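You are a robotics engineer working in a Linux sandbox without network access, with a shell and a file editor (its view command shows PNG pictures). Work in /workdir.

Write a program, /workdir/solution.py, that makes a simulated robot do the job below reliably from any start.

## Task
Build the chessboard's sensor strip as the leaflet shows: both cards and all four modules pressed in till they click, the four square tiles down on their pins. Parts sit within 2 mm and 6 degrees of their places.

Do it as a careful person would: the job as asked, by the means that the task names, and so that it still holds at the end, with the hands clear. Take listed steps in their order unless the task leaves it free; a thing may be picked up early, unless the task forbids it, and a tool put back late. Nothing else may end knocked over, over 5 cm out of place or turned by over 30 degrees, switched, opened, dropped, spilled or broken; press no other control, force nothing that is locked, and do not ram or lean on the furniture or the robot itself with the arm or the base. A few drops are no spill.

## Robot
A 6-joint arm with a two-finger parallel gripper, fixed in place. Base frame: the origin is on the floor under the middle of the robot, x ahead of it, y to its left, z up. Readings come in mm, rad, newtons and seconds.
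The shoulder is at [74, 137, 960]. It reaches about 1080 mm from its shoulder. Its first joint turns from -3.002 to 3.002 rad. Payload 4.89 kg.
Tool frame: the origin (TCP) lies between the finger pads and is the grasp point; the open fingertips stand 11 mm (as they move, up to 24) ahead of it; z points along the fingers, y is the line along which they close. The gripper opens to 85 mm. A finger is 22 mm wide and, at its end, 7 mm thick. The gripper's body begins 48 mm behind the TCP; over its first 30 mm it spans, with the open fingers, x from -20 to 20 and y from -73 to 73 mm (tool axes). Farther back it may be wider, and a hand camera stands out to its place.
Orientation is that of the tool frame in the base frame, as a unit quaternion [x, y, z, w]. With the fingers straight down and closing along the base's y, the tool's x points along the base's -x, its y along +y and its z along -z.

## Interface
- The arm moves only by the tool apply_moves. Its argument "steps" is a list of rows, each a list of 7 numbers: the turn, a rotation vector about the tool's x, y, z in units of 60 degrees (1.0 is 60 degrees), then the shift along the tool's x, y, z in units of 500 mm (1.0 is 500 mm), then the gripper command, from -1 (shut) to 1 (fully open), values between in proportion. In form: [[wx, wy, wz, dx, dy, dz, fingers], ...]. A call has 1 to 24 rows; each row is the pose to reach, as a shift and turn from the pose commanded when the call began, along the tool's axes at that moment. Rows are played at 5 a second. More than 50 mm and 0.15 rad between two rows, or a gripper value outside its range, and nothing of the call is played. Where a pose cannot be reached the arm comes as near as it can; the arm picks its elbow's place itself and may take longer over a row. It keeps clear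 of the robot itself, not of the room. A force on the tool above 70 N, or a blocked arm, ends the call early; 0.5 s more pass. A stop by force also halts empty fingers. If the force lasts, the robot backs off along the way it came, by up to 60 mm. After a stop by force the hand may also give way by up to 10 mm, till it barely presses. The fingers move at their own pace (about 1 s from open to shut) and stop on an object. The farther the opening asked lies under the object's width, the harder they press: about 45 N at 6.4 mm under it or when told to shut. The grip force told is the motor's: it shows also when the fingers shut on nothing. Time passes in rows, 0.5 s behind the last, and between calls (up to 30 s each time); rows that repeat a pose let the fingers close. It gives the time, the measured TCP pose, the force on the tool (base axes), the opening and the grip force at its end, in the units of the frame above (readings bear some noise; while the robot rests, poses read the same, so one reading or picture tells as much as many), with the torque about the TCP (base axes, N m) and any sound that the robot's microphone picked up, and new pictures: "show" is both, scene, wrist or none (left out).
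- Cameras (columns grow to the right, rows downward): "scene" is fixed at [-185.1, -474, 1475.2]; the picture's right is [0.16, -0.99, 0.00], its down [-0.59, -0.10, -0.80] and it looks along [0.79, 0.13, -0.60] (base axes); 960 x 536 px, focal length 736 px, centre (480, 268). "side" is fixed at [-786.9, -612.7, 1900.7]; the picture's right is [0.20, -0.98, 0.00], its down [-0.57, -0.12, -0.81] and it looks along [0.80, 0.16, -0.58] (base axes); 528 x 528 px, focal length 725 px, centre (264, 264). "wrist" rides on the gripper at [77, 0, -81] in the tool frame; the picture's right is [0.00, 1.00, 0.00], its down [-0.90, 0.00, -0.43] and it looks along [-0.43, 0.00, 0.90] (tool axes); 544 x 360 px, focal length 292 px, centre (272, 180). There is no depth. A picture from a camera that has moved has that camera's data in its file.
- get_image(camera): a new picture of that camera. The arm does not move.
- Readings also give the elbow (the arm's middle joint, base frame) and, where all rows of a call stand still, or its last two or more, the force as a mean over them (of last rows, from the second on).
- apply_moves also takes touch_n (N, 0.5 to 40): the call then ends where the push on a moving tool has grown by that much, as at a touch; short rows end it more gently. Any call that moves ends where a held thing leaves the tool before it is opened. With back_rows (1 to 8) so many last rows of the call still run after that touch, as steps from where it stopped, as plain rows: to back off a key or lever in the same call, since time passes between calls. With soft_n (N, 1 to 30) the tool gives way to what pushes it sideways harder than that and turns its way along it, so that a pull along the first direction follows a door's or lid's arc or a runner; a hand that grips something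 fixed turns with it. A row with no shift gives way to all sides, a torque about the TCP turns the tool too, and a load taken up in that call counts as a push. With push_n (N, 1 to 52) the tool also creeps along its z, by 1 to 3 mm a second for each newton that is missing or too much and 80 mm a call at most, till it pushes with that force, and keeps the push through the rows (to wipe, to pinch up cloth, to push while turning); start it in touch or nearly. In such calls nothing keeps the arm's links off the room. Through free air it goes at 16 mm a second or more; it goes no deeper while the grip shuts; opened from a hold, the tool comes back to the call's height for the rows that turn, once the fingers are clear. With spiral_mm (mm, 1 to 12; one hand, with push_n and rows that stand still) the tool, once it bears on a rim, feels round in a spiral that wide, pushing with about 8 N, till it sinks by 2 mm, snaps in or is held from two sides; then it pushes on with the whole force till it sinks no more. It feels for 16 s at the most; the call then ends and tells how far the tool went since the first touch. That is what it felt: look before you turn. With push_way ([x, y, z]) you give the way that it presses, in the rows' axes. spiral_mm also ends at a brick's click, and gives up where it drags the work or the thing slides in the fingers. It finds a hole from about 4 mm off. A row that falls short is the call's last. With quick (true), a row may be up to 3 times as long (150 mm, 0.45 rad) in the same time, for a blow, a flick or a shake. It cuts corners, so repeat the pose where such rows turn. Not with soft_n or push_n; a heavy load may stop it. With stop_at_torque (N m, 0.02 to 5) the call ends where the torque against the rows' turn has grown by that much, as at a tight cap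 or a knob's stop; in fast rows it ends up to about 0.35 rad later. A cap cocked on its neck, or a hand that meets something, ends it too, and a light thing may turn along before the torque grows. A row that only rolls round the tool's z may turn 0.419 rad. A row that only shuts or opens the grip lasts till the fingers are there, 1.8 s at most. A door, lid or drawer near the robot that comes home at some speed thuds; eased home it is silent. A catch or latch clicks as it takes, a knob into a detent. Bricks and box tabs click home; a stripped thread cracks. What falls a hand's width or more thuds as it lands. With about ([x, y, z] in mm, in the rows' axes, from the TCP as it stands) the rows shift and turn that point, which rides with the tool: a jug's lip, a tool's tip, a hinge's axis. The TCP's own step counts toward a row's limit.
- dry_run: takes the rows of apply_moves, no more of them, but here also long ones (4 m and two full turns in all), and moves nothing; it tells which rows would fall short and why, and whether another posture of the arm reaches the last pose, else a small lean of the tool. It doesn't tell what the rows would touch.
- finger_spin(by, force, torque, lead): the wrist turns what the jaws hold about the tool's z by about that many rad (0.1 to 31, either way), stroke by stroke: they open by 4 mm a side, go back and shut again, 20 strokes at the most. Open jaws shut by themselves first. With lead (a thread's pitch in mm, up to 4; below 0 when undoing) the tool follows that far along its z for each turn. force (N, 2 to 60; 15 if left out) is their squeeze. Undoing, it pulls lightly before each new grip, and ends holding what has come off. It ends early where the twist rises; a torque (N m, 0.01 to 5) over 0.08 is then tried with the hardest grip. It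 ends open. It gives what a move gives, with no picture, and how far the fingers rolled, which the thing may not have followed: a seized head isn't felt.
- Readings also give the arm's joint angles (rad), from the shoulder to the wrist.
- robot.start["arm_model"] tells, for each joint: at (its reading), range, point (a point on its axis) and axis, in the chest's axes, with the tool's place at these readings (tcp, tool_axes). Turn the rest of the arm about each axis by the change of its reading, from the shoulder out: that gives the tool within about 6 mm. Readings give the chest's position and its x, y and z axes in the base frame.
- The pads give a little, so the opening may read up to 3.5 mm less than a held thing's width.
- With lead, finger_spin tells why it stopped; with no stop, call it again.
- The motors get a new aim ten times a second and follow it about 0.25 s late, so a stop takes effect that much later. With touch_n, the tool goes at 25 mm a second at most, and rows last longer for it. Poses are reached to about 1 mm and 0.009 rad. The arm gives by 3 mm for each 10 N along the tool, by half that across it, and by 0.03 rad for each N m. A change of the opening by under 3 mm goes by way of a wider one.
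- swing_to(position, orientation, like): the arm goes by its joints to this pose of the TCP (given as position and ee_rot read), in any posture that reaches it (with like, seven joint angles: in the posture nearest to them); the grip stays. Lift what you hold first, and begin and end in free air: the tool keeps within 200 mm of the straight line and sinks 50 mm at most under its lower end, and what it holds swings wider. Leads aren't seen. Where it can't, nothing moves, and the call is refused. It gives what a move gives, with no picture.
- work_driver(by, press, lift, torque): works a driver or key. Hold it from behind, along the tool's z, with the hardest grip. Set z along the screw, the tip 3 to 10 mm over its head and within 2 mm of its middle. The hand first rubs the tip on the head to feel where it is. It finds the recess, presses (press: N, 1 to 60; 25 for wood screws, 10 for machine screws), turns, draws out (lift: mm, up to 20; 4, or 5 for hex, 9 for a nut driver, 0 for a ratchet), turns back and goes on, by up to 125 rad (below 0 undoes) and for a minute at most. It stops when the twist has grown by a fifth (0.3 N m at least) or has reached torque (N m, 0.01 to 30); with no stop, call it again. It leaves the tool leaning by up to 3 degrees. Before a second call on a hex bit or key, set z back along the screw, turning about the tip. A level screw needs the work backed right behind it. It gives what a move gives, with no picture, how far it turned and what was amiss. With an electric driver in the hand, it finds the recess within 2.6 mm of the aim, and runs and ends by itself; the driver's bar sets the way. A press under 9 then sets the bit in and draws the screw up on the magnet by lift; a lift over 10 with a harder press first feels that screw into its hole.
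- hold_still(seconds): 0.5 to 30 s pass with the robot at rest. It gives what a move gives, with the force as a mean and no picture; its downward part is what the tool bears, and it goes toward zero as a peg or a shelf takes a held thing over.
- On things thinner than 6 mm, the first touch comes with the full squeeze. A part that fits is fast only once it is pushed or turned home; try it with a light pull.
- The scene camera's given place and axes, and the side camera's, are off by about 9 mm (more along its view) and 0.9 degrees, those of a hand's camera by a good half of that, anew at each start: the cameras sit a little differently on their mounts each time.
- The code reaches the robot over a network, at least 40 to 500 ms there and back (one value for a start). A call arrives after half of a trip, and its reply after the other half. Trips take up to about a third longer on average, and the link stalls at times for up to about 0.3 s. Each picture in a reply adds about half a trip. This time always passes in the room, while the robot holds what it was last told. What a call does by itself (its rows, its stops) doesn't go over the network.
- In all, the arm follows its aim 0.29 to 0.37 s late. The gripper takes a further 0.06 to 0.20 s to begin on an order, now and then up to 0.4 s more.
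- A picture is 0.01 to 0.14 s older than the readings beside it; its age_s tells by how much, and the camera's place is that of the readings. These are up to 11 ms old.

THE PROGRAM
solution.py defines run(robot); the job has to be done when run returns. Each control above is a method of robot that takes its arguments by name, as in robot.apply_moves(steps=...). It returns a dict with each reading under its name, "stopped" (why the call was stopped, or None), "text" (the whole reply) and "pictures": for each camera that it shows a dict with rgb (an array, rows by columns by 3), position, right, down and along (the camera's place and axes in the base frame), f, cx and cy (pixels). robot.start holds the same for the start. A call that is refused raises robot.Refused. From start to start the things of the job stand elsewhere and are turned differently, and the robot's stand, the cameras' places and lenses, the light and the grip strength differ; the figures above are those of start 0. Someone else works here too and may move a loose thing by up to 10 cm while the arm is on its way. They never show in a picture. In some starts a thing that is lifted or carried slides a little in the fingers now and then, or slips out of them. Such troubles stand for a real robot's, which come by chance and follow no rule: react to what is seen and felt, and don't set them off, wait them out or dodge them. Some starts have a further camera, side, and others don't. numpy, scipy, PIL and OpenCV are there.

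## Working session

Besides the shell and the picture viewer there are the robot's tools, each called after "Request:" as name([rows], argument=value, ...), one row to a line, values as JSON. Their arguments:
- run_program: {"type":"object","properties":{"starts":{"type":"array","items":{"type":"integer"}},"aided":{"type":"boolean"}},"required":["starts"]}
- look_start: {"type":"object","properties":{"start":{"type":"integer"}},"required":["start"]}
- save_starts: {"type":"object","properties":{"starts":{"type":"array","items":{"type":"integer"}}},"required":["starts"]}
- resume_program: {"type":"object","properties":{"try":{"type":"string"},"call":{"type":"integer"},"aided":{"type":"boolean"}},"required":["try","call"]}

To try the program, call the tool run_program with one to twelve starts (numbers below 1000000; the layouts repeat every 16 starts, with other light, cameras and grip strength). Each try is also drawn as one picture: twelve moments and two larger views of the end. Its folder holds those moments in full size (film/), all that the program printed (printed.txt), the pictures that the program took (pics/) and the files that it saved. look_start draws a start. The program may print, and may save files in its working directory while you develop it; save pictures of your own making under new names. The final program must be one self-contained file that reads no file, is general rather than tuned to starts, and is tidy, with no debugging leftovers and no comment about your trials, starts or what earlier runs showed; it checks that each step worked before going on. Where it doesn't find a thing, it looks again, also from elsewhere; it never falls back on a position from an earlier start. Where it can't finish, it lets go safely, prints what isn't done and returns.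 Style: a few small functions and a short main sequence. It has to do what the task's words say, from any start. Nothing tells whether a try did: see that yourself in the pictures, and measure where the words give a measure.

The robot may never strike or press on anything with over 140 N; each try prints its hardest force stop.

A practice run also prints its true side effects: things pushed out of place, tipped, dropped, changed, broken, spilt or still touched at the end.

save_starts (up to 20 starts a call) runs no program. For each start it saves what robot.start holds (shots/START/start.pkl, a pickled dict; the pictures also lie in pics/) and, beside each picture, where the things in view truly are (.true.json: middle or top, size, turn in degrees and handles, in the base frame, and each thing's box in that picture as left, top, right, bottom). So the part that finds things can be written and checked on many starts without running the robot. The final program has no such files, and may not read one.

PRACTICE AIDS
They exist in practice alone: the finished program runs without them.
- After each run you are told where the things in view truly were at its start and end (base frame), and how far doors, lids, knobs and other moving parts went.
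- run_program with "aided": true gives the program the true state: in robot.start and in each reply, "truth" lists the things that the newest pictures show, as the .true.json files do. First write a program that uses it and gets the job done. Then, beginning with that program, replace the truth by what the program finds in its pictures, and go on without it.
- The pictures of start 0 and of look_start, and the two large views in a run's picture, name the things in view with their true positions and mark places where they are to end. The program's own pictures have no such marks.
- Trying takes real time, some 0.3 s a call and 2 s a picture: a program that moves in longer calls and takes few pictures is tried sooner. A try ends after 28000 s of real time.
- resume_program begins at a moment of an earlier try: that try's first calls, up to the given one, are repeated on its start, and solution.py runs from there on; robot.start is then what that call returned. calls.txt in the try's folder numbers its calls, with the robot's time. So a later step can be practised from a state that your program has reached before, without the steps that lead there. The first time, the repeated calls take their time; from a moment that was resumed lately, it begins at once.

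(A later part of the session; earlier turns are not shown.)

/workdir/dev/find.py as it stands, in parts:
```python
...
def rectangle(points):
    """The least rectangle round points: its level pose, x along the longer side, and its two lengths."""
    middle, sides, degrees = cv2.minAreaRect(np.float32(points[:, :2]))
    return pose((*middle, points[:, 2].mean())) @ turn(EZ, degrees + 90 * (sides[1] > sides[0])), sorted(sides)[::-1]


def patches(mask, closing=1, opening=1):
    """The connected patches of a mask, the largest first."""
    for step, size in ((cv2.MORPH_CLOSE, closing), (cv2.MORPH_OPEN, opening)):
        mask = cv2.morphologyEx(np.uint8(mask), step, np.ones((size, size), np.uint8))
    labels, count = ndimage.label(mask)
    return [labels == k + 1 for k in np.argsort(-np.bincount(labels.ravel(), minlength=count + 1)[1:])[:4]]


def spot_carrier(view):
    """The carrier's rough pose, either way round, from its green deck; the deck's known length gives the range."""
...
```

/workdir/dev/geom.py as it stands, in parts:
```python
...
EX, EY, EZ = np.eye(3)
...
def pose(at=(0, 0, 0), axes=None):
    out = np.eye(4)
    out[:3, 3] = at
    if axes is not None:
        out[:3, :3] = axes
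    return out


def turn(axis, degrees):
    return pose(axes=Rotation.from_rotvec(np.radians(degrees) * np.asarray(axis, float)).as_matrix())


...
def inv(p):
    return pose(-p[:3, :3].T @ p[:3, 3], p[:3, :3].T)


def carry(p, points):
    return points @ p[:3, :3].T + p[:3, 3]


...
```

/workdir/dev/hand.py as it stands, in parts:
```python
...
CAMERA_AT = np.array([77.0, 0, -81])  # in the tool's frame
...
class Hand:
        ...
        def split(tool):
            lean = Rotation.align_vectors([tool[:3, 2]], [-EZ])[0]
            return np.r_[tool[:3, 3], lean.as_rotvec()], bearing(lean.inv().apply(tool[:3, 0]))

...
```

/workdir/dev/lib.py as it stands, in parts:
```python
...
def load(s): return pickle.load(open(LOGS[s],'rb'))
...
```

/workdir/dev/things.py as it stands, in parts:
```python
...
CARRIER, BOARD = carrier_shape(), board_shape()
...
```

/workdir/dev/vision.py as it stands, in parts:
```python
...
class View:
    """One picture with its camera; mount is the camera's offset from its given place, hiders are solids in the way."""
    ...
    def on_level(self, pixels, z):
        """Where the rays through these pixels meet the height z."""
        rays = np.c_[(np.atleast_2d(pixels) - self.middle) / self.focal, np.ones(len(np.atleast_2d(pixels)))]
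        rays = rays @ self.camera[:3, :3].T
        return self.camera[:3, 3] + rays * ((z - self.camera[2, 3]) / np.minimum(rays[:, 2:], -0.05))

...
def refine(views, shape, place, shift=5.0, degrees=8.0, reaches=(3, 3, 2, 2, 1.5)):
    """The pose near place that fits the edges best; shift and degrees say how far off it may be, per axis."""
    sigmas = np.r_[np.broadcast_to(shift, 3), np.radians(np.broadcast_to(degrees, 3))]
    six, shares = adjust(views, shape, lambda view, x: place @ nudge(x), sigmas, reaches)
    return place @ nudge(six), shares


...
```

View /tmp/p.png

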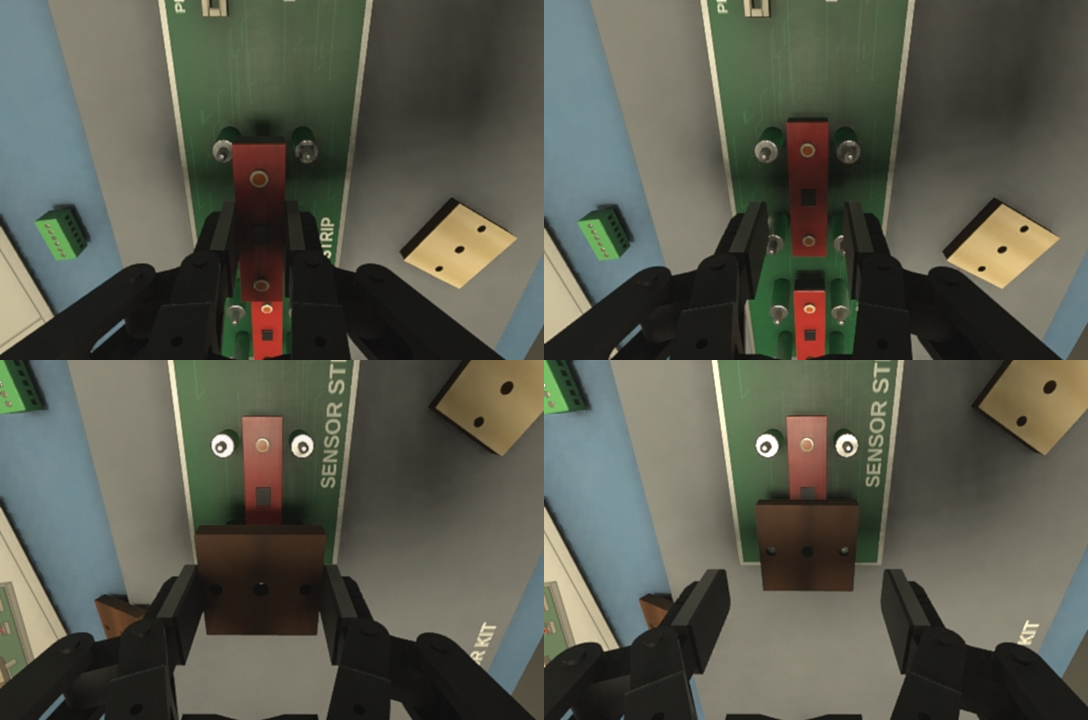

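Request:
run_program(starts=[6011,6013,6014,6015,6004,6006,6020,6022,6010,6038,6003,6002])

```text
start 6011: the program ran to its end; ended at 617 s after 226 calls; force stops 0; side effects: none; picture: runs/035_start6011/film.png
truly, at the start (base frame, mm): dark square tile middle [726.0, -362.0, 755.0], turned -101.0 degrees; light square tile middle [528.0, -233.0, 759.0], turned -107.0 degrees; dark square tile middle [462.0, -308.0, 759.0], turned -155.0 degrees; light square tile middle [677.0, -23.0, 757.0], turned -180.0 degrees; sensor card middle [427.0, -615.0, 764.0], turned -48.0 degrees; sensor card middle [347.0, -441.0, 764.0], turned -157.0 degrees; processor module middle [192.0, -414.0, 749.0], turned 38.0 degrees; beeper middle [417.0, -260.0, 763.0], turned -139.0 degrees; orange terminal block middle [276.0, -360.0, 764.0], turned -168.0 degrees; green terminal block middle [163.0, -634.0, 750.0], turned 48.0 degrees; sensor kit board middle [479.0, -371.0, 750.0], turned -135.0 degrees; strip carrier middle [511.0, -403.0, 778.0], turned -135.0 degrees
truly, at the end (base frame, mm): dark square tile middle [616.0, -298.0, 798.0], turned 45.0 degrees; light square tile middle [578.0, -336.0, 798.0], turned -135.0 degrees; dark square tile middle [539.0, -374.0, 798.0], turned 45.0 degrees; light square tile middle [501.0, -411.0, 798.0], turned 45.0 degrees; sensor card middle [597.0, -316.0, 781.0], turned 45.0 degrees; sensor card middle [520.0, -393.0, 781.0], turned -135.0 degrees; processor module middle [461.0, -483.0, 781.0], turned 45.0 degrees; beeper middle [421.0, -523.0, 781.0], turned -135.0 degrees; orange terminal block middle [427.0, -446.0, 782.0], turned 45.0 degrees; green terminal block middle [387.0,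 -486.0, 782.0], turned 45.0 degrees; strip carrier middle [510.0, -403.0, 778.0], turned -135.0 degrees; sensor kit board middle [479.0, -371.0, 750.0], turned -135.0 degrees; sensor strip leaflet middle [703.0, -639.0, 873.0], turned -139.0 degrees
the sensor strip is built

start 6013: the program ran to its end; ended at 674 s after 237 calls; force stops 0; side effects: none; picture: runs/035_start6013/film.png
truly, at the start (base frame, mm): dark square tile middle [907.0, -146.0, 759.0], turned 66.0 degrees; light square tile middle [616.0, -73.0, 755.0], turned 135.0 degrees; dark square tile middle [791.0, -146.0, 759.0], turned 53.0 degrees; light square tile middle [532.0, -250.0, 759.0], turned 180.0 degrees; sensor card middle [282.0, -374.0, 749.0], turned -154.0 degrees; sensor card middle [211.0, -454.0, 750.0], turned -143.0 degrees; processor module middle [585.0, -590.0, 749.0], turned -59.0 degrees; beeper middle [430.0, -700.0, 763.0], turned -161.0 degrees; orange terminal block middle [379.0, -443.0, 764.0], turned -74.0 degrees; green terminal block middle [571.0, -155.0, 764.0], turned -64.0 degrees; yellow duster middle [323.0, -819.0, 756.0]; wash dish middle [327.0, -820.0, 753.0], turned -135.0 degrees
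truly, at the end (base frame, mm): dark square tile middle [723.0, -263.0, 798.0], turned 45.0 degrees; light square tile middle [685.0, -301.0, 798.0], turned -135.0 degrees; dark square tile middle [647.0, -339.0, 798.0], turned 45.0 degrees; light square tile middle [608.0, -377.0, 798.0], turned 45.0 degrees; sensor card middle [704.0, -282.0, 781.0], turned -135.0 degrees; sensor card middle [627.0, -358.0, 781.0], turned 45.0 degrees; processor module middle [567.0, -449.0, 781.0], turned -135.0 degrees; beeper middle [527.0, -488.0, 781.0], turned -134.0 degrees; orange terminal block middle [533.0, -412.0, 782.0], turned -135.0 degrees; green terminal block middle [494.0, -451.0, 782.0], turned -135.0 degrees; strip carrier middle [617.0, -368.0, 778.0], turned -135.0 degrees; sensor kit board middle [585.0, -336.0, 750.0], turned -135.0 degrees; sensor strip leaflet middle [836.0, -540.0, 873.0], turned -136.0 degrees
the sensor strip is built

start 6014: the program ran to its end; ended at 618 s after 223 calls; force stops 0; side effects: none; picture: runs/035_start6014/film.png
truly, at the start (base frame, mm): dark square tile middle [818.0, -57.0, 745.0], turned -124.0 degrees; light square tile middle [684.0, -122.0, 759.0], turned 89.0 degrees; dark square tile middle [388.0, -301.0, 759.0], turned 137.0 degrees; light square tile middle [470.0, -202.0, 759.0], turned 178.0 degrees; sensor card middle [618.0, -483.0, 749.0], turned 40.0 degrees; sensor card middle [406.0, -709.0, 750.0], turned 30.0 degrees; processor module middle [506.0, -549.0, 763.0], turned 73.0 degrees; beeper middle [418.0, -544.0, 763.0], turned 30.0 degrees; orange terminal block middle [203.0, -469.0, 764.0], turned -157.0 degrees; green terminal block middle [325.0, -362.0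, 764.0], turned -83.0 degrees; strip carrier middle [546.0, -368.0, 778.0], turned -135.0 degrees; sensor kit board middle [514.0, -336.0, 750.0], turned -135.0 degrees
truly, at the end (base frame, mm): dark square tile middle [575.0, -339.0, 798.0], turned 45.0 degrees; light square tile middle [538.0, -377.0, 798.0], turned 45.0 degrees; dark square tile middle [652.0, -263.0, 798.0], turned -135.0 degrees; light square tile middle [614.0, -301.0, 798.0], turned -135.0 degrees; sensor card middle [556.0, -358.0, 781.0], turned 45.0 degrees; sensor card middle [633.0, -282.0, 781.0], turned -135.0 degrees; processor module middle [496.0, -448.0, 781.0], turned 45.0 degrees; beeper middle [457.0, -488.0, 781.0], turned 45.0 degrees; orange terminal block middle [462.0, -412.0, 782.0], turned -135.0 degrees; green terminal block middle [423.0, -451.0, 782.0], turned -135.0 degrees; strip carrier middle [546.0, -368.0, 778.0], turned -135.0 degrees; sensor kit board middle [514.0, -336.0, 750.0], turned -135.0 degrees; sensor strip leaflet middle [823.0, -479.0, 873.0], turned -136.0 degrees
the sensor strip is built

start 6015: the program ran to its end; ended at 593 s after 222 calls; force stops 0; side effects: none; picture: runs/035_start6015/film.png
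truly, at the start (base frame, mm): dark square tile middle [954.0, -134.0, 754.0], turned 128.0 degrees; light square tile middle [622.0, -28.0, 759.0], turned 41.0 degrees; dark square tile middle [749.0, -69.0, 759.0], turned 170.0 degrees; light square tile middle [551.0, -199.0, 759.0], turned -42.0 degrees; sensor card middle [676.0, -417.0, 750.0], turned 36.0 degrees; sensor card middle [412.0, -342.0, 764.0], turned 132.0 degrees; processor module middle [561.0, -478.0, 763.0], turned -94.0 degrees; beeper middle [295.0, -491.0, 763.0], turned 47.0 degrees; orange terminal block middle [439.0, -221.0, 764.0], turned -126.0 degrees; green terminal block middle [555.0, -576.0, 750.0], turned 149.0 degrees; sensor kit board middle [585.0, -265.0, 750.0], turned -135.0 degrees; strip carrier middle [617.0, -297.0, 778.0], turned -135.0 degrees
truly, at the end (base frame, mm): dark square tile middle [723.0, -191.0, 798.0], turned -135.0 degrees; light square tile middle [684.0, -229.0, 798.0], turned 45.0 degrees; dark square tile middle [646.0, -267.0, 798.0], turned -135.0 degrees; light square tile middle [608.0, -305.0, 798.0], turned 45.0 degrees; sensor card middle [627.0, -287.0, 781.0], turned 45.0 degrees; sensor card middle [703.0, -210.0, 781.0], turned -135.0 degrees; processor module middle [567.0, -378.0, 781.0], turned -135.0 degrees; beeper middle [527.0, -417.0, 781.0], turned 44.0 degrees; orange terminal block middle [533.0, -341.0, 782.0], turned -135.0 degrees; green terminal block middle [493.0, -380.0, 782.0], turned 45.0 degrees; strip carrier middle [617.0, -297.0, 778.0], turned -135.0 degrees; sensor kit board middle [585.0, -265.0, 750.0], turned -135.0 degrees; sensor strip leaflet middle [831.0, -503.0, 873.0], turned -131.0 degrees
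the sensor strip is built

start 6004: the program ran to its end; ended at 703 s after 248 calls; force stops 0; side effects: none; picture: runs/035_start6004/film.png
truly, at the start (base frame, mm): dark square tile middle [1006.0, -141.0, 757.0], turned 163.0 degrees; light square tile middle [818.0, -94.0, 759.0], turned -26.0 degrees; dark square tile middle [608.0, -145.0, 755.0], turned -60.0 degrees; light square tile middle [702.0, -63.0, 757.0], turned 160.0 degrees; sensor card middle [557.0, -288.0, 764.0], turned -170.0 degrees; sensor card middle [329.0, -507.0, 764.0], turned -17.0 degrees; processor module middle [467.0, -674.0, 763.0], turned -175.0 degrees; beeper middle [637.0, -247.0, 763.0], turned -69.0 degrees; orange terminal block middle [450.0, -287.0, 748.0], turned 11.0 degrees; green terminal block middle [525.0, -404.0, 764.0], turned 96.0 degrees; sensor kit board middle [655.0, -336.0, 750.0], turned -135.0 degrees
truly, at the end (base frame, mm): dark square tile middle [718.0, -339.0, 798.0], turned -135.0 degrees; light square tile middle [756.0, -301.0, 798.0], turned 45.0 degrees; dark square tile middle [793.0, -262.0, 798.0], turned 45.0 degrees; light square tile middle [679.0, -377.0, 798.0], turned -135.0 degrees; sensor card middle [698.0, -358.0, 781.0], turned -135.0 degrees; sensor card middle [775.0, -281.0, 781.0], turned 45.0 degrees; processor module middle [638.0, -448.0, 781.0], turned 45.0 degrees; beeper middle [598.0, -488.0, 781.0], turned -136.0 degrees; orange terminal block middle [604.0, -412.0, 782.0], turned 45.0 degrees; green terminal block middle [564.0, -451.0, 782.0], turned 45.0 degrees; strip carrier middle [688.0, -368.0, 778.0], turned -135.0 degrees; sensor kit board middle [656.0, -336.0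, 750.0], turned -135.0 degrees; sensor strip leaflet middle [980.0, -482.0, 873.0], turned -142.0 degrees
the sensor strip is built

start 6006: the program ran to its end; ended at 625 s after 237 calls; force stops 0; side effects: none; picture: runs/035_start6006/film.png
truly, at the start (base frame, mm): dark square tile middle [672.0, -238.0, 759.0], turned -137.0 degrees; light square tile middle [759.0, -128.0, 759.0], turned 30.0 degrees; dark square tile middle [1025.0, -266.0, 756.0], turned 153.0 degrees; light square tile middle [919.0, -95.0, 759.0], turned 53.0 degrees; sensor card middle [557.0, -357.0, 764.0], turned 6.0 degrees; sensor card middle [740.0, -521.0, 764.0], turned -104.0 degrees; processor module middle [347.0, -586.0, 757.0], turned -135.0 degrees; beeper middle [606.0, -726.0, 749.0], turned 168.0 degrees; orange terminal block middle [383.0, -537.0, 764.0], turned -31.0 degrees; green terminal block middle [462.0, -341.0, 750.0], turned -22.0 degrees; sensor kit board middle [691.0, -371.0, 750.0], turned -135.0 degrees; strip carrier middle [723.0, -403.0, 778.0], turned -135.0 degrees
truly, at the end (base frame, mm): dark square tile middle [828.0, -298.0, 798.0], turned -135.0 degrees; light square tile middle [714.0, -412.0, 798.0], turned 46.0 degrees; dark square tile middle [753.0, -374.0, 798.0], turned -135.0 degrees; light square tile middle [790.0, -337.0, 798.0], turned 45.0 degrees; sensor card middle [810.0, -317.0, 781.0], turned 45.0 degrees; sensor card middle [733.0, -393.0, 781.0], turned 45.0 degrees; processor module middle [673.0, -484.0, 781.0], turned -135.0 degrees; beeper middle [633.0, -523.0, 781.0], turned -135.0 degrees; orange terminal block middle [639.0, -447.0, 782.0], turned -135.0 degrees; green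 terminal block middle [599.0, -487.0, 782.0], turned -135.0 degrees; strip carrier middle [723.0, -403.0, 778.0], turned -135.0 degrees; sensor kit board middle [691.0, -371.0, 750.0], turned -135.0 degrees; sensor strip leaflet middle [1004.0, -545.0, 873.0], turned -132.0 degrees
the sensor strip is built

start 6020: the program ran to its end; ended at 626 s after 238 calls; force stops 0; side effects: none; picture: runs/035_start6020/film.png
truly, at the start (base frame, mm): dark square tile middle [1006.0, -141.0, 757.0], turned 163.0 degrees; light square tile middle [818.0, -94.0, 759.0], turned -26.0 degrees; dark square tile middle [608.0, -145.0, 755.0], turned -60.0 degrees; light square tile middle [702.0, -63.0, 757.0], turned 160.0 degrees; sensor card middle [557.0, -288.0, 764.0], turned -170.0 degrees; sensor card middle [329.0, -507.0, 764.0], turned -17.0 degrees; processor module middle [467.0, -674.0, 763.0], turned -175.0 degrees; beeper middle [637.0, -247.0, 763.0], turned -69.0 degrees; orange terminal block middle [450.0, -287.0, 748.0], turned 11.0 degrees; green terminal block middle [525.0, -404.0, 764.0], turned 96.0 degrees
truly, at the end (base frame, mm): dark square tile middle [715.0, -338.0, 798.0], turned -135.0 degrees; light square tile middle [754.0, -300.0, 798.0], turned 45.0 degrees; dark square tile middle [792.0, -262.0, 798.0], turned 45.0 degrees; light square tile middle [676.0, -376.0, 798.0], turned -134.0 degrees; sensor card middle [696.0, -357.0, 781.0], turned -135.0 degrees; sensor card middle [772.0, -281.0, 781.0], turned 45.0 degrees; processor module middle [636.0, -447.0, 781.0], turned 45.0 degrees; beeper middle [596.0, -487.0, 781.0], turned -135.0 degrees; orange terminal block middle [602.0, -410.0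, 782.0], turned 45.0 degrees; green terminal block middle [562.0, -450.0, 782.0], turned 45.0 degrees; strip carrier middle [685.0, -367.0, 778.0], turned -135.0 degrees; sensor kit board middle [656.0, -336.0, 750.0], turned -135.0 degrees; sensor strip leaflet middle [980.0, -482.0, 873.0], turned -142.0 degrees
the sensor strip is built

start 6022: the program ran to its end; ended at 717 s after 232 calls; force stops 0; side effects: none; picture: runs/035_start6022/film.png
truly, at the start (base frame, mm): dark square tile middle [672.0, -238.0, 759.0], turned -137.0 degrees; light square tile middle [759.0, -128.0, 759.0], turned 30.0 degrees; dark square tile middle [1026.0, -265.0, 756.0], turned 153.0 degrees; light square tile middle [919.0, -95.0, 759.0], turned 53.0 degrees; sensor card middle [557.0, -356.0, 764.0], turned 6.0 degrees; sensor card middle [740.0, -521.0, 764.0], turned -104.0 degrees; processor module middle [347.0, -586.0, 757.0], turned -135.0 degrees; beeper middle [606.0, -726.0, 749.0], turned 168.0 degrees; orange terminal block middle [383.0, -537.0, 764.0], turned -31.0 degrees; green terminal block middle [462.0, -341.0, 750.0], turned -22.0 degrees; sensor kit board middle [691.0, -371.0, 750.0], turned -135.0 degrees; strip carrier middle [723.0, -403.0, 778.0], turned -135.0 degrees
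truly, at the end (base frame, mm): dark square tile middle [829.0, -297.0, 798.0], turned -135.0 degrees; light square tile middle [714.0, -412.0, 798.0], turned 45.0 degrees; dark square tile middle [752.0, -373.0, 798.0], turned -135.0 degrees; light square tile middle [791.0, -336.0, 798.0], turned 45.0 degrees; sensor card middle [810.0, -317.0, 781.0], turned 45.0 degrees; sensor card middle [733.0, -393.0, 781.0], turned 45.0 degrees; processor module middle [673.0, -484.0, 781.0], turned -135.0 degrees; beeper middle [634.0, -523.0, 781.0], turned -134.0 degrees; orange terminal block middle [640.0, -447.0, 782.0], turned -135.0 degrees; green terminal block middle [600.0, -487.0, 782.0], turned -135.0 degrees; strip carrier middle [723.0, -403.0, 778.0], turned -135.0 degrees; sensor kit board middle [691.0, -371.0, 750.0], turned -135.0 degrees; sensor strip leaflet middle [1004.0, -545.0, 873.0], turned -132.0 degrees
the sensor strip is built

start 6010: the program ran to its end; ended at 730 s after 251 calls; force stops 0; side effects: none; picture: runs/035_start6010/film.png
truly, at the start (base frame, mm): dark square tile middle [980.0, -248.0, 755.0], turned -54.0 degrees; light square tile middle [808.0, -484.0, 756.0], turned 135.0 degrees; dark square tile middle [879.0, -412.0, 757.0], turned -158.0 degrees; light square tile middle [715.0, -183.0, 759.0], turned -35.0 degrees; sensor card middle [519.0, -771.0, 761.0], turned -68.0 degrees; sensor card middle [309.0, -694.0, 753.0], turned -92.0 degrees; processor module middle [543.0, -431.0, 763.0], turned -169.0 degrees; beeper middle [469.0, -348.0, 749.0], turned -41.0 degrees; orange terminal block middle [621.0, -656.0, 764.0], turned -28.0 degrees; green terminal block middle [589.0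, -264.0, 764.0], turned 48.0 degrees
truly, at the end (base frame, mm): dark square tile middle [682.0, -444.0, 798.0], turned -135.0 degrees; light square tile middle [642.0, -483.0, 798.0], turned 45.0 degrees; dark square tile middle [758.0, -369.0, 798.0], turned -135.0 degrees; light square tile middle [720.0, -406.0, 798.0], turned 45.0 degrees; sensor card middle [662.0, -463.0, 781.0], turned -135.0 degrees; sensor card middle [739.0, -387.0, 781.0], turned 45.0 degrees; processor module middle [602.0, -554.0, 781.0], turned 45.0 degrees; beeper middle [562.0, -593.0, 781.0], turned -136.0 degrees; orange terminal block middle [568.0, -517.0, 782.0], turned -136.0 degrees; green terminal block middle [528.0, -557.0, 782.0], turned -135.0 degrees; strip carrier middle [652.0, -474.0, 778.0], turned -135.0 degrees; sensor kit board middle [620.0, -442.0, 750.0], turned -135.0 degrees; sensor strip leaflet middle [932.0, -610.0, 873.0], turned -140.0 degrees
light square tile: stopped in row 9: the held thing left the tool
the sensor strip is built

start 6038: the program ran to its end; ended at 693 s after 269 calls; force stops 0; side effects: none; picture: runs/035_start6038/film.png
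truly, at the start (base frame, mm): dark square tile middle [672.0, -238.0, 759.0], turned -137.0 degrees; light square tile middle [759.0, -128.0, 759.0], turned 30.0 degrees; dark square tile middle [1025.0, -266.0, 756.0], turned 153.0 degrees; light square tile middle [919.0, -95.0, 759.0], turned 53.0 degrees; sensor card middle [557.0, -357.0, 764.0], turned 6.0 degrees; sensor card middle [740.0, -521.0, 764.0], turned -104.0 degrees; processor module middle [347.0, -586.0, 757.0], turned -135.0 degrees; beeper middle [606.0, -726.0, 749.0], turned 168.0 degrees; orange terminal block middle [383.0, -537.0, 764.0], turned -31.0 degrees; green terminal block middle [462.0, -341.0, 750.0], turned -22.0 degrees
truly, at the end (base frame, mm): dark square tile middle [829.0, -297.0, 798.0], turned -135.0 degrees; light square tile middle [714.0, -412.0, 798.0], turned 45.0 degrees; dark square tile middle [752.0, -373.0, 798.0], turned -135.0 degrees; light square tile middle [791.0, -336.0, 798.0], turned 45.0 degrees; sensor card middle [809.0, -317.0, 781.0], turned 45.0 degrees; sensor card middle [733.0, -393.0, 781.0], turned 45.0 degrees; processor module middle [673.0, -484.0, 781.0], turned -135.0 degrees; beeper middle [634.0, -524.0, 781.0], turned -135.0 degrees; orange terminal block middle [639.0, -447.0, 782.0], turned -135.0 degrees; green terminal block middle [600.0, -487.0, 782.0], turned -135.0 degrees; strip carrier middle [723.0, -403.0, 778.0], turned -135.0 degrees; sensor kit board middle [691.0, -371.0, 750.0], turned -135.0 degrees; sensor strip leaflet middle [1004.0, -545.0, 873.0], turned -132.0 degrees
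the sensor strip is built

start 6003: the program ran to its end; ended at 196 s after 67 calls; force stops 0; side effects: none; picture: runs/035_start6003/film.png
truly, at the start (base frame, mm): dark square tile middle [673.0, -192.0, 759.0], turned -56.0 degrees; light square tile middle [751.0, -554.0, 753.0], turned -44.0 degrees; dark square tile middle [815.0, -235.0, 759.0], turned -170.0 degrees; light square tile middle [622.0, -293.0, 759.0], turned -83.0 degrees; sensor card middle [576.0, -742.0, 750.0], turned 37.0 degrees; sensor card middle [320.0, -552.0, 764.0], turned -29.0 degrees; processor module middle [429.0, -397.0, 758.0], turned -44.0 degrees; beeper middle [391.0, -589.0, 763.0], turned -98.0 degrees; orange terminal block middle [370.0, -692.0, 748.0], turned -8.0 degrees; green terminal block middle [463.0, -330.0, 750.0], turned -119.0 degrees; sensor kit board middle [655.0, -407.0, 750.0], turned -135.0 degrees; strip carrier middle [687.0, -438.0, 778.0], turned -135.0 degrees
truly, at the end (base frame, mm): dark square tile middle [673.0, -192.0, 759.0], turned -56.0 degrees; light square tile middle [751.0, -554.0, 753.0], turned -44.0 degrees; dark square tile middle [815.0, -235.0, 759.0], turned -170.0 degrees; light square tile middle [622.0, -293.0, 759.0], turned -83.0 degrees; sensor card middle [576.0, -742.0, 750.0], turned 37.0 degrees; sensor card middle [320.0, -552.0, 764.0], turned -29.0 degrees; processor module middle [429.0, -397.0, 758.0], turned -44.0 degrees; beeper middle [391.0, -589.0, 763.0], turned -98.0 degrees; orange terminal block middle [370.0, -692.0, 748.0], turned -8.0 degrees; green terminal block middle [463.0, -330.0, 750.0], turned -119.0 degrees
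cannot go on: Trouble('the carrier was not found')
not done: sensor card, sensor card, dark square tile, dark square tile, light square tile, light square tile, processor module, beeper, orange terminal block, green terminal block

start 6002: the program ran to its end; ended at 710 s after 263 calls; force stops 0; side effects: none; picture: runs/035_start6002/film.png
truly, at the start (base frame, mm): dark square tile middle [520.0, -189.0, 759.0], turned -46.0 degrees; light square tile middle [546.0, -37.0, 759.0], turned -16.0 degrees; dark square tile middle [728.0, -146.0, 759.0], turned -154.0 degrees; light square tile middle [793.0, -32.0, 759.0], turned -153.0 degrees; sensor card middle [156.0, -372.0, 751.0], turned -159.0 degrees; sensor card middle [216.0, -317.0, 749.0], turned 42.0 degrees; processor module middle [313.0, -378.0, 763.0], turned -54.0 degrees; beeper middle [393.0, -255.0, 763.0], turned -89.0 degrees; orange terminal block middle [212.0, -458.0, 764.0], turned -66.0 degrees; green terminal block middle [345.0, -161.0, 748.0], turned 158.0 degrees; sensor kit board middle [514.0, -265.0, 750.0], turned -135.0 degrees; strip carrier middle [546.0, -297.0, 778.0], turned -135.0 degrees
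truly, at the end (base frame, mm): dark square tile middle [575.0, -268.0, 798.0], turned 45.0 degrees; light square tile middle [614.0, -229.0, 798.0], turned 45.0 degrees; dark square tile middle [652.0, -191.0, 798.0], turned -135.0 degrees; light square tile middle [537.0, -305.0, 798.0], turned 45.0 degrees; sensor card middle [556.0, -287.0, 781.0], turned -135.0 degrees; sensor card middle [633.0, -210.0, 781.0], turned 45.0 degrees; processor module middle [496.0, -378.0, 781.0], turned -135.0 degrees; beeper middle [457.0, -417.0, 781.0], turned -134.0 degrees; orange terminal block middle [462.0, -341.0, 782.0], turned -135.0 degrees; green terminal block middle [423.0, -380.0, 782.0], turned 45.0 degrees; strip carrier middle [546.0, -297.0, 778.0], turned -135.0 degrees; sensor kit board middle [514.0, -265.0, 750.0], turned -135.0 degrees; sensor strip leaflet middle [689.0, -554.0, 873.0], turned -136.0 degrees
the sensor strip is built
```

```bash
cd /workdir; ls runs/035_start6003/pics | grep png | tr '\n' ' '; python - <<'E'
import cv2,numpy as np,glob
fs=sorted(glob.glob('runs/035_start6003/pics/*.png'))
ims=[cv2.resize(cv2.imread(f),(400,265)) for f in fs][:20]
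while len(ims)%4: ims.append(ims[0]*0)
cv2.imwrite('/tmp/p.png',np.vstack([np.hstack(ims[i:i+4]) for i in range(0,len(ims),4)]))
E
cat runs/035_start6003/pics/000_wrist.json | head -c 900
```

```text
000_scene.png 000_side.png 000_wrist.png 002_wrist.png 004_wrist.png 006_wrist.png 011_wrist.png 015_wrist.png 020_wrist.png 023_wrist.png 025_wrist.png 028_wrist.png 030_wrist.png 035_wrist.png 039_wrist.png 044_wrist.png 047_wrist.png 049_wrist.png 052_wrist.png 054_wrist.png 056_wrist.png 059_wrist.png 061_wrist.png 063_wrist.png 067_wrist.png 071_wrist.png 075_wrist.png 079_wrist.png 081_wrist.png 083_wrist.png 086_wrist.png {"position": [353.5, -251.3, 1159.8], "right": [0.0016, 1.0, -0.0008], "down": [0.9022, -0.0011, 0.4314], "along": [0.4314, -0.0014, -0.9022], "f": 292.0, "cx": 272.0, "cy": 180.0, "age_s": 0.024}
```

View /tmp/p.png

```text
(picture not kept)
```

```bash
cd /workdir && cat dev/vision.py; sed -n 60,182p dev/geom.py
```

```text
# ---------------------------------------------------------------- fitting shapes to pictures

class View:
    """One picture with its camera; mount is the camera's offset from its given place, hiders are solids in the way."""

    def __init__(self, reply, name="wrist", mount=np.eye(4), hiders=()):
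        p, self.hiders = reply["pictures"][name], hiders
        self.rgb, self.focal, self.middle = p["rgb"].astype(np.float32), p["f"], np.array([p["cx"], p["cy"]]) - 0.5
        self.given = pose(p["position"],
                          Rotation.from_matrix(np.array([p["right"], p["down"], p["along"]]).T).as_matrix())
        self.camera = self.given @ mount
        self.tool = pose(reply["position"], Rotation.from_quat(reply["ee_rot"]).as_matrix())
        self.fingers = [(self.tool, solid) for solid in finger_solids(reply["opening"])]
        self.size = np.array(self.rgb.shape[1::-1])

    def pixels(self, local):
        """Pixels of points in the camera's frame."""
        return self.middle + self.focal * local[..., :2] / np.maximum(local[..., 2:], 1)

    def project(self, points):
        return self.pixels(carry(inv(self.camera), points))

    def on_level(self, pixels, z):
        """Where the rays through these pixels meet the height z."""
        rays = np.c_[(np.atleast_2d(pixels) - self.middle) / self.focal, np.ones(len(np.atleast_2d(pixels)))]
        rays = rays @ self.camera[:3, :3].T
        return self.camera[:3, 3] + rays * ((z - self.camera[2, 3]) / np.minimum(rays[:, 2:], -0.05))

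    def shows(self, points, hiders=(), border=4):
        """Which points lie in the picture, hidden neither by the fingers nor by the hiders."""
        at = self.project(points)
        seen = np.all((at > border) & (at < self.size - 1 - border), -1)
        for place, solid in self.fingers + list(hiders):
            back = inv(place)
            seen &= ~blocked([solid], carry(back, self.camera[:3, 3]), carry(back, points))
        return seen

    def colours(self, pixels):
        grid = pixels.reshape(len(pixels), -1, 2).astype(np.float32)
        taken = cv2.remap(self.rgb, grid[..., 0], grid[..., 1], cv2.INTER_CUBIC, borderMode=cv2.BORDER_REPLICATE)
        return taken.reshape(*pixels.shape[:-1], 3)


def solids_at(shape, place):
    return [(place, solid) for solid in shape.solids]


def find_edges(view, shape, place, reach):
    """For each visible edge point: the point, the picture's edge within reach pixels, its normal and its strength."""
    seen = facing_edges(shape, carry(inv(place), view.camera[:3, 3]))
    seen[seen] = view.shows(carry(place, shape.at[seen]), view.hiders, reach + 3)
    points = shape.at[seen]
    if not len(points):
        return points, np.zeros((0, 2)), np.zeros((0, 2)), np.zeros(0)
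    at = view.project(carry(place, points))
    along = unit(view.project(carry(place, points + 0.1 * shape.along[seen])) - at)
    normal = np.c_[-along[:, 1], along[:, 0]]
    lighter = np.sign(np.sum((view.project(carry(place, points + 0.1 * shape.bright[seen])) - at) * normal, 1))[:, None]
    steps = np.arange(-reach - 1.5, reach + 1.6, 0.5)
    across = at[:, None] + steps[:, None] * normal[:, None]
    profile = sum(view.colours(across + k * along[:, None]) for k in (-1, 0, 1)) / 3
    change, steps = profile[:, 3:] - profile[:, :-3], (steps[3:] + steps[:-3]) / 2
    size = np.where(lighter == 0, np.linalg.norm(change, axis=2), np.maximum(change.sum(2) * lighter, 0) / 1.73)
    peaks = (size[:, 1:-1] >= size[:, :-2]) & (size[:, 1:-1] > size[:, 2:])
    rows = np.arange(len(at))
    best = 1 + np.argmax(peaks * np.sqrt(size[:, 1:-1]) * np.exp(-(steps[1:-1] / reach) ** 2), 1)
    before, top, after = (size[rows, best + k] for k in (-1, 0, 1))
    offset = steps[best] + 0.25 * np.clip((before - after) / (before - 2 * top + after - 1e-6), -1, 1)
    strength = peaks[rows, best - 1] * np.clip((top - 4) / (6 + 0.15 * profile[rows, best + 1].mean(1)), 0, 1)
    return points, at + offset[:, None] * normal, normal, strength


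def adjust(views, shape, place_in, sigmas, reaches):
    """Fit numbers (0 give or take sigmas) so that the shape at place_in(view, numbers) meets the pictures' edges.

    Gives the numbers and, for each view, the share of the shape's edge points that found an edge."""
    sigmas = np.asarray(sigmas, float)
    x, shares = np.zeros(len(sigmas)), []
    for reach in reaches:
        found = [find_edges(v, shape, place_in(v, x * sigmas), reach) for v in views]
        strength = np.concatenate([f[3] for f in found])

        def misses(y):
            return [np.sum((v.project(carry(place_in(v, y * sigmas), points)) - at) * normal, 1)
                    for v, (points, at, normal, _) in zip(views, found)]

        miss = np.concatenate(misses(x))
        slopes = np.stack([np.concatenate(misses(x + 1e-3 * e)) - miss for e in np.eye(len(x))], 1) / 1e-3
        change = np.zeros(len(x))
        for width in (reach, reach / 2, reach / 3, reach / 4):
            weight = strength / (1 + ((miss + slopes @ change) / width) ** 2) ** 2 / (0.5 * reach) ** 2
            change = np.linalg.solve((slopes.T * weight) @ slopes + np.eye(len(x)), -(slopes.T * weight) @ miss - x)
        x = x + change
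        shares = [np.sum(f[3] * np.exp(-(m / 0.8) ** 2)) / max(len(m), 20) for f, m in zip(found, misses(x))]
    return x * sigmas, np.array(shares)


def refine(views, shape, place, shift=5.0, degrees=8.0, reaches=(3, 3, 2, 2, 1.5)):
    """The pose near place that fits the edges best; shift and degrees say how far off it may be, per axis."""
    sigmas = np.r_[np.broadcast_to(shift, 3), np.radians(np.broadcast_to(degrees, 3))]
    six, shares = adjust(views, shape, lambda view, x: place @ nudge(x), sigmas, reaches)
    return place @ nudge(six), shares


def fit_widely(view, shape, place, shift):
    """Fit a level shape that may be this far off, first across and then along its length; gives its pose and share."""
    def best_of(near, offsets, reaches):
        fits = [refine([view], shape, near @ pose(offset), 8, (1, 1, 2), reaches) for offset in offsets]
        return max(((fit, shares[0]) for fit, shares in fits), key=lambda pair: pair[1])

    steps = (-shift, 0, shift)
    place = best_of(place, itertools.product((0,), steps, steps), (12, 8, 8, 5, 3, 2))[0]
    return best_of(place, np.outer(spread(-2 * shift, 2 * shift, 3), EX), (3, 3, 2, 2))


def calibrate(views, shape, place):
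    """The hand camera's offset and the carrier's level pose, from views taken with the hand turned differently."""
    def place_in(view, x):
        return view.camera @ inv(view.given @ nudge(x[6:])) @ place @ nudge(x[:6])

    own = [(view, *fit_widely(view, shape, place, 14)) for view in views]
    sigmas = np.array([15, 15, 15, 3e-4, 3e-4, 0.05, 6, 6, 10, 0.02, 0.02, 0.02])
    corners = np.array([(x, y, 15.0) for x in (-150, 150) for y in (-45, 45)])

    def apart(x):
        gaps = [share ** 3 * (carry(place_in(view, x * sigmas), corners) - carry(fit, corners))
                for view, fit, share in own]
        return np.r_[np.ravel(gaps), 0.3 * x]

    first = least_squares(apart, np.zeros(12), loss="soft_l1").x * sigmas
    more, shares = adjust(views, shape, lambda view, x: place_in(view, first + x), sigmas, (3, 2, 2, 1.5))
    return nudge((first + more)[6:]), place @ nudge((first + more)[:6]), shares
def bearing(v):
    return np.degrees(np.arctan2(v[1], v[0]))


def gap(a, b):
    """Distance (mm) and angle (degrees) between two poses."""
    six = six_of(inv(a) @ b)
    return np.linalg.norm(six[:3]), np.degrees(np.linalg.norm(six[3:]))


def spread(low, high, step):
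    count = max(1, int(round((high - low) / step)))
    return low + (np.arange(count) + 0.5) * (high - low) / count


# ---------------------------------------------------------------- shapes

class Shape:
    """A rigid thing as solids, sampled edges and sampled coloured skin."""

    def __init__(self, step=2.0):
        self.step, self.solids, self._edges, self._skin = step, [], [], []

    def edge(self, at, along, face, other, smooth=False, bright=(0, 0, 0)):
        """Edge points between two faces; bright points to the lighter side, where that is known."""
        at = np.atleast_2d(at)
        columns = [np.broadcast_to(c, at.shape) for c in (at, along, face, other, bright)]
        self._edges.append(np.hstack(columns + [np.full((len(at), 1), smooth)]))

    def line(self, a, b, face, other, **more):
        length = np.linalg.norm(b - a)
        margin = min(0.8, length / 3)
        self.edge(a + spread(margin, length - margin, self.step)[:, None] * unit(b - a),
                  unit(b - a), face, other, **more)

    def outline(self, middle, half, face=EZ, bright=0):
        """A flat rectangle's border; bright is 1 if it is lighter than what lies round it, -1 if darker."""
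        middle, half = np.array(middle, float), np.array(half, float)
        i, j = np.nonzero(np.abs(face) < 0.5)[0]
        for (a, b), side in itertools.product(((i, j), (j, i)), (-1, 1)):
            out, run = side * np.eye(3)[a], np.eye(3)[b] * half[b]
            self.line(middle + out * half[a] - run, middle + out * half[a] + run, face, face, bright=-bright * out)

    def ring(self, middle, radius, face=EZ, rim=False, bright=0):
        a = spread(0, 2 * np.pi, min(0.6, self.step / radius))
        out = np.c_[np.cos(a), np.sin(a), 0 * a]
        self.edge(middle + radius * out, np.cross(EZ, out), face, out if rim else face, bright=-bright * out)

    def solid(self, low, high, round_=False):
        low, high = np.array(low, float), np.array(high, float)
        self.solids.append(((low + high) / 2, (high - low) / 2, round_))
        return self.solids[-1][:2]

    def skin(self, at, face, area, paint):
        self._skin.append(np.c_[at, np.broadcast_to(face, at.shape),
                                np.full((len(at), 2), (area / len(at), PAINTS.index(paint)))])

    def box(self, low, high, paint, sides=None, top=None):
        middle, half = self.solid(low, high)
        axes = np.eye(3)
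        for k, i, j in ((0, 1, 2), (1, 2, 0), (2, 0, 1)):
            for a, b in itertools.product((-1, 1), repeat=2):
                mid = middle + a * half[i] * axes[i] + b * half[j] * axes[j]
                self.line(mid - half[k] * axes[k], mid + half[k] * axes[k], a * axes[i], b * axes[j])
            steps = [spread(-half[n], half[n], 1.5 * self.step) for n in (i, j)]
            grid = np.array([a * axes[i] + b * axes[j] for a, b in itertools.product(*steps)])
            for side in (-1, 1):
                colour = (sides if k < 2 else top if side > 0 else None) or paint
                self.skin(middle + side * half[k] * axes[k] + grid, side * axes[k], 4 * half[i] * half[j], colour)

    def drum(self, x, y, radius, low, high, paint):
        self.solid((x - radius, y - radius, low), (x + radius, y + radius, high), True)
        grid = np.array(list(itertools.product(spread(-radius, radius, 1.5 * self.step), repeat=2)))
        grid = grid[np.hypot(*grid.T) < radius] + (x, y)
        for z, face in ((low, -EZ), (high, EZ)):
            self.ring(np.array([x, y, z]), radius, face, rim=True)
            self.skin(np.c_[grid, np.full(len(grid), z)], face, np.pi * radius ** 2, paint)
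        for a in np.arange(0, 360, 10):
            before, out, after = (turn(EZ, a + d)[:3, 0] for d in (-5, 0, 5))
            foot = np.array([x, y, low]) + radius * out
            self.line(foot, foot + (high - low) * EZ, before, after, smooth=True)
            self.skin(foot + np.outer(spread(0, high - low, 3 * self.step), EZ), out,
                      radius * (high - low) / 5.7, paint)

    def repaint(self, middle, half, paint):
        for skin in self._skin:
            skin[np.all(np.abs(skin[:, :3] - middle) <= half, 1), 7] = PAINTS.index(paint)

    def done(self):
        e = np.vstack(self._edges)
        self.at, self.along, self.face, self.other, self.bright = (e[:, k:k + 3] for k in range(0, 15, 3))
        self.smooth = e[:, 15] > 0
        if self._skin:
            s = np.vstack(self._skin)
            self.spots, self.normals, self.areas, self.paints = s[:, :3], s[:, 3:6], s[:, 6], s[:, 7].astype(int)
        return self


def blocked(solids, eye, points, slack=0.3):
    """Which points are hidden from the eye by a solid (all in one frame)."""
    ray = points - eye
    ray = np.where(np.abs(ray) < 1e-9, 1e-9, ray)
    end = 1 - slack / np.linalg.norm(ray, axis=-1)
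    hidden = np.zeros(ray.shape[:-1], bool)
    for middle, half, round_ in solids:
        half, start = np.maximum(half - slack / 3, 0.01), eye - middle
        a, b = (-half - start) / ray, (half - start) / ray
        near, far = np.minimum(a, b), np.maximum(a, b)
        if round_:
            qa, qb = np.sum(ray[..., :2] ** 2, -1), np.sum(ray[..., :2] * start[..., :2], -1)
            root = np.sqrt(np.maximum(qb ** 2 - qa * (np.sum(start[..., :2] ** 2, -1) - half[0] ** 2), 0))
            near[..., 0], far[..., 0] = (-qb - root) / qa, (-qb + root) / qa
        near, far = near.max(-1), far.min(-1)
        hidden |= (near < far) & (near < end) & (far > 0)
    return hidden


def facing_edges(shape, eye, which=slice(None)):
    """Which edge points of a shape an eye in the shape's frame sees."""
    toward = unit(eye - shape.at[which])
    a, b = np.sum(toward * shape.face[which], -1), np.sum(toward * shape.other[which], -1)
    return (np.where(shape.smooth[which], a * b < 0, np.maximum(a, b) > 0.12)
            & ~blocked(shape.solids, eye, shape.at[which]))
```

```bash
cd /workdir/dev && cat > sets.py <<'E'
from lib import *
import json
CAR={0:(652,-403),1:(581,-332),2:(546,-297),3:(687,-438),4:(687,-368),5:(652,-332),6:(723,-403),7:(546,-297),8:(581,-403),9:(511,-403),10:(652,-474),11:(511,-403),12:(652,-332),13:(617,-368),14:(546,-368),15:(617,-297)}
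_ax=np.array([[0,1,0],[-0.902,0,-0.431],[-0.431,0,0.902]]).T
MOUNT=pose(CAMERA_AT,Rotation.from_matrix(_ax).as_matrix())
def reply_of(png,opening=85.4,name='wrist'):
    j=json.load(open(png[:-4]+'.json')); cam=pose(j['position'],Rotation.from_matrix(np.array([j['right'],j['down'],j['along']]).T).as_matrix()); tool=cam@inv(MOUNT)
    return dict(position=tool[:3,3],ee_rot=Rotation.from_matrix(tool[:3,:3]).as_quat(),opening=opening,pictures={name:dict(j,rgb=cv2.imread(png)[...,::-1])})
def runs():
    seen={}
    for d in sorted(glob.glob('/workdir/runs/0*_start*')):
        n=int(d.split('/')[-1][:3]); s=int(d.split('start')[1])
        if n>=21 and n not in (24,30,31,32,33) and os.path.exists(d+'/pics/002_wrist.png'): seen[s]=d
    return seen
def true_carrier(s): return pose((*CAR[s%16],754.3))@turn(EZ,-135)
E
cat > t_sight.py <<'E'
from sets import *
def old(view,rough,halves=(0,180)):
    guesses=[rough]; spotted=spot_carrier(view)
    if spotted is not None: guesses+=[spotted@turn(EZ,half+180*(spotted[:3,0]@rough[:3,0]<0)) for half in halves]
    return spotted,[refine([view],CARRIER,g,6,(0.01,0.01,2),(5,4,3,2,1.5)) for g in guesses]
R=runs(); print(len(R))
items=[(s,d+'/pics/002_wrist.png') for s,d in R.items()]+[(6003,R[6003]+f'/pics/{n}_wrist.png') for n in ('004','028')]
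for s,f in items:
    v=View(reply_of(f)); T=true_carrier(s); spotted,fits=old(v,T)
    if spotted is None: print(s,'not spotted'); continue
    a,b=fits[1][1][0],fits[2][1][0]
    if a-b<0.12: print(s,f[-13:-10],'spot off',carry(inv(T),spotted[:3,3]).round(),'right %.2f wrong %.2f fromtrue %.2f'%(a,b,fits[0][1][0]),'spot in fit',carry(inv(fits[0][0]),spotted[:3,3]).round(),carry(inv(fits[0][0]),fits[1][0][:3,3]).round())
E
python t_sight.py
```

```text
98
5008 not spotted
6003 not spotted
6003 not spotted
6003 not spotted
```

```bash
cd /workdir/dev && sed -n 248,258p find.py; cat > t_sight2.py <<'E'
from sets import *
R=runs(); ims=[]
for f in (R[5008]+'/pics/002_wrist.png',R[6003]+'/pics/002_wrist.png',R[6003]+'/pics/004_wrist.png'):
    v=View(reply_of(f)); logs=np.log(cv2.GaussianBlur(v.rgb,(0,0),1)+8); g=logs[...,1]-logs[...,::2].max(2)
    ps=patches(g>0.16,5,5); print([(p.sum(),np.round(rectangle(v.on_level(np.argwhere(p)[:,::-1],v.camera[2,3]-300))[1])) for p in ps if p.sum()>50], np.median(logs,(0,1)))
    ims.append(np.vstack([v.rgb[...,::-1],np.clip(128+g*400,0,255)[...,None].repeat(3,2),(ps[0]*255)[...,None].repeat(3,2)]))
cv2.imwrite('/tmp/p.png',np.hstack(ims).astype(np.uint8))
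E
python t_sight2.py
```

```text
    return pose((*middle, points[:, 2].mean())) @ turn(EZ, degrees + 90 * (sides[1] > sides[0])), sorted(sides)[::-1]


def patches(mask, closing=1, opening=1):
    """The connected patches of a mask, the largest first."""
    for step, size in ((cv2.MORPH_CLOSE, closing), (cv2.MORPH_OPEN, opening)):
        mask = cv2.morphologyEx(np.uint8(mask), step, np.ones((size, size), np.uint8))
    labels, count = ndimage.label(mask)
    return [labels == k + 1 for k in np.argsort(-np.bincount(labels.ravel(), minlength=count + 1)[1:])[:4]]


[(np.int64(4284), array([111.,  71.])), (np.int64(4051), array([133.,  70.])), (np.int64(651), array([40., 24.])), (np.int64(88), array([14., 12.]))] [4.71 4.69 4.5 ]
[(np.int64(4800), array([150.,  74.])), (np.int64(4146), array([135.,  73.])), (np.int64(53), array([11.,  3.]))] [4.74 4.63 4.45]
[(np.int64(3245), array([120.,  66.])), (np.int64(1822), array([66., 52.])), (np.int64(1189), array([52., 37.])), (np.int64(361), array([32., 16.]))] [4.71 4.61 4.44]
```

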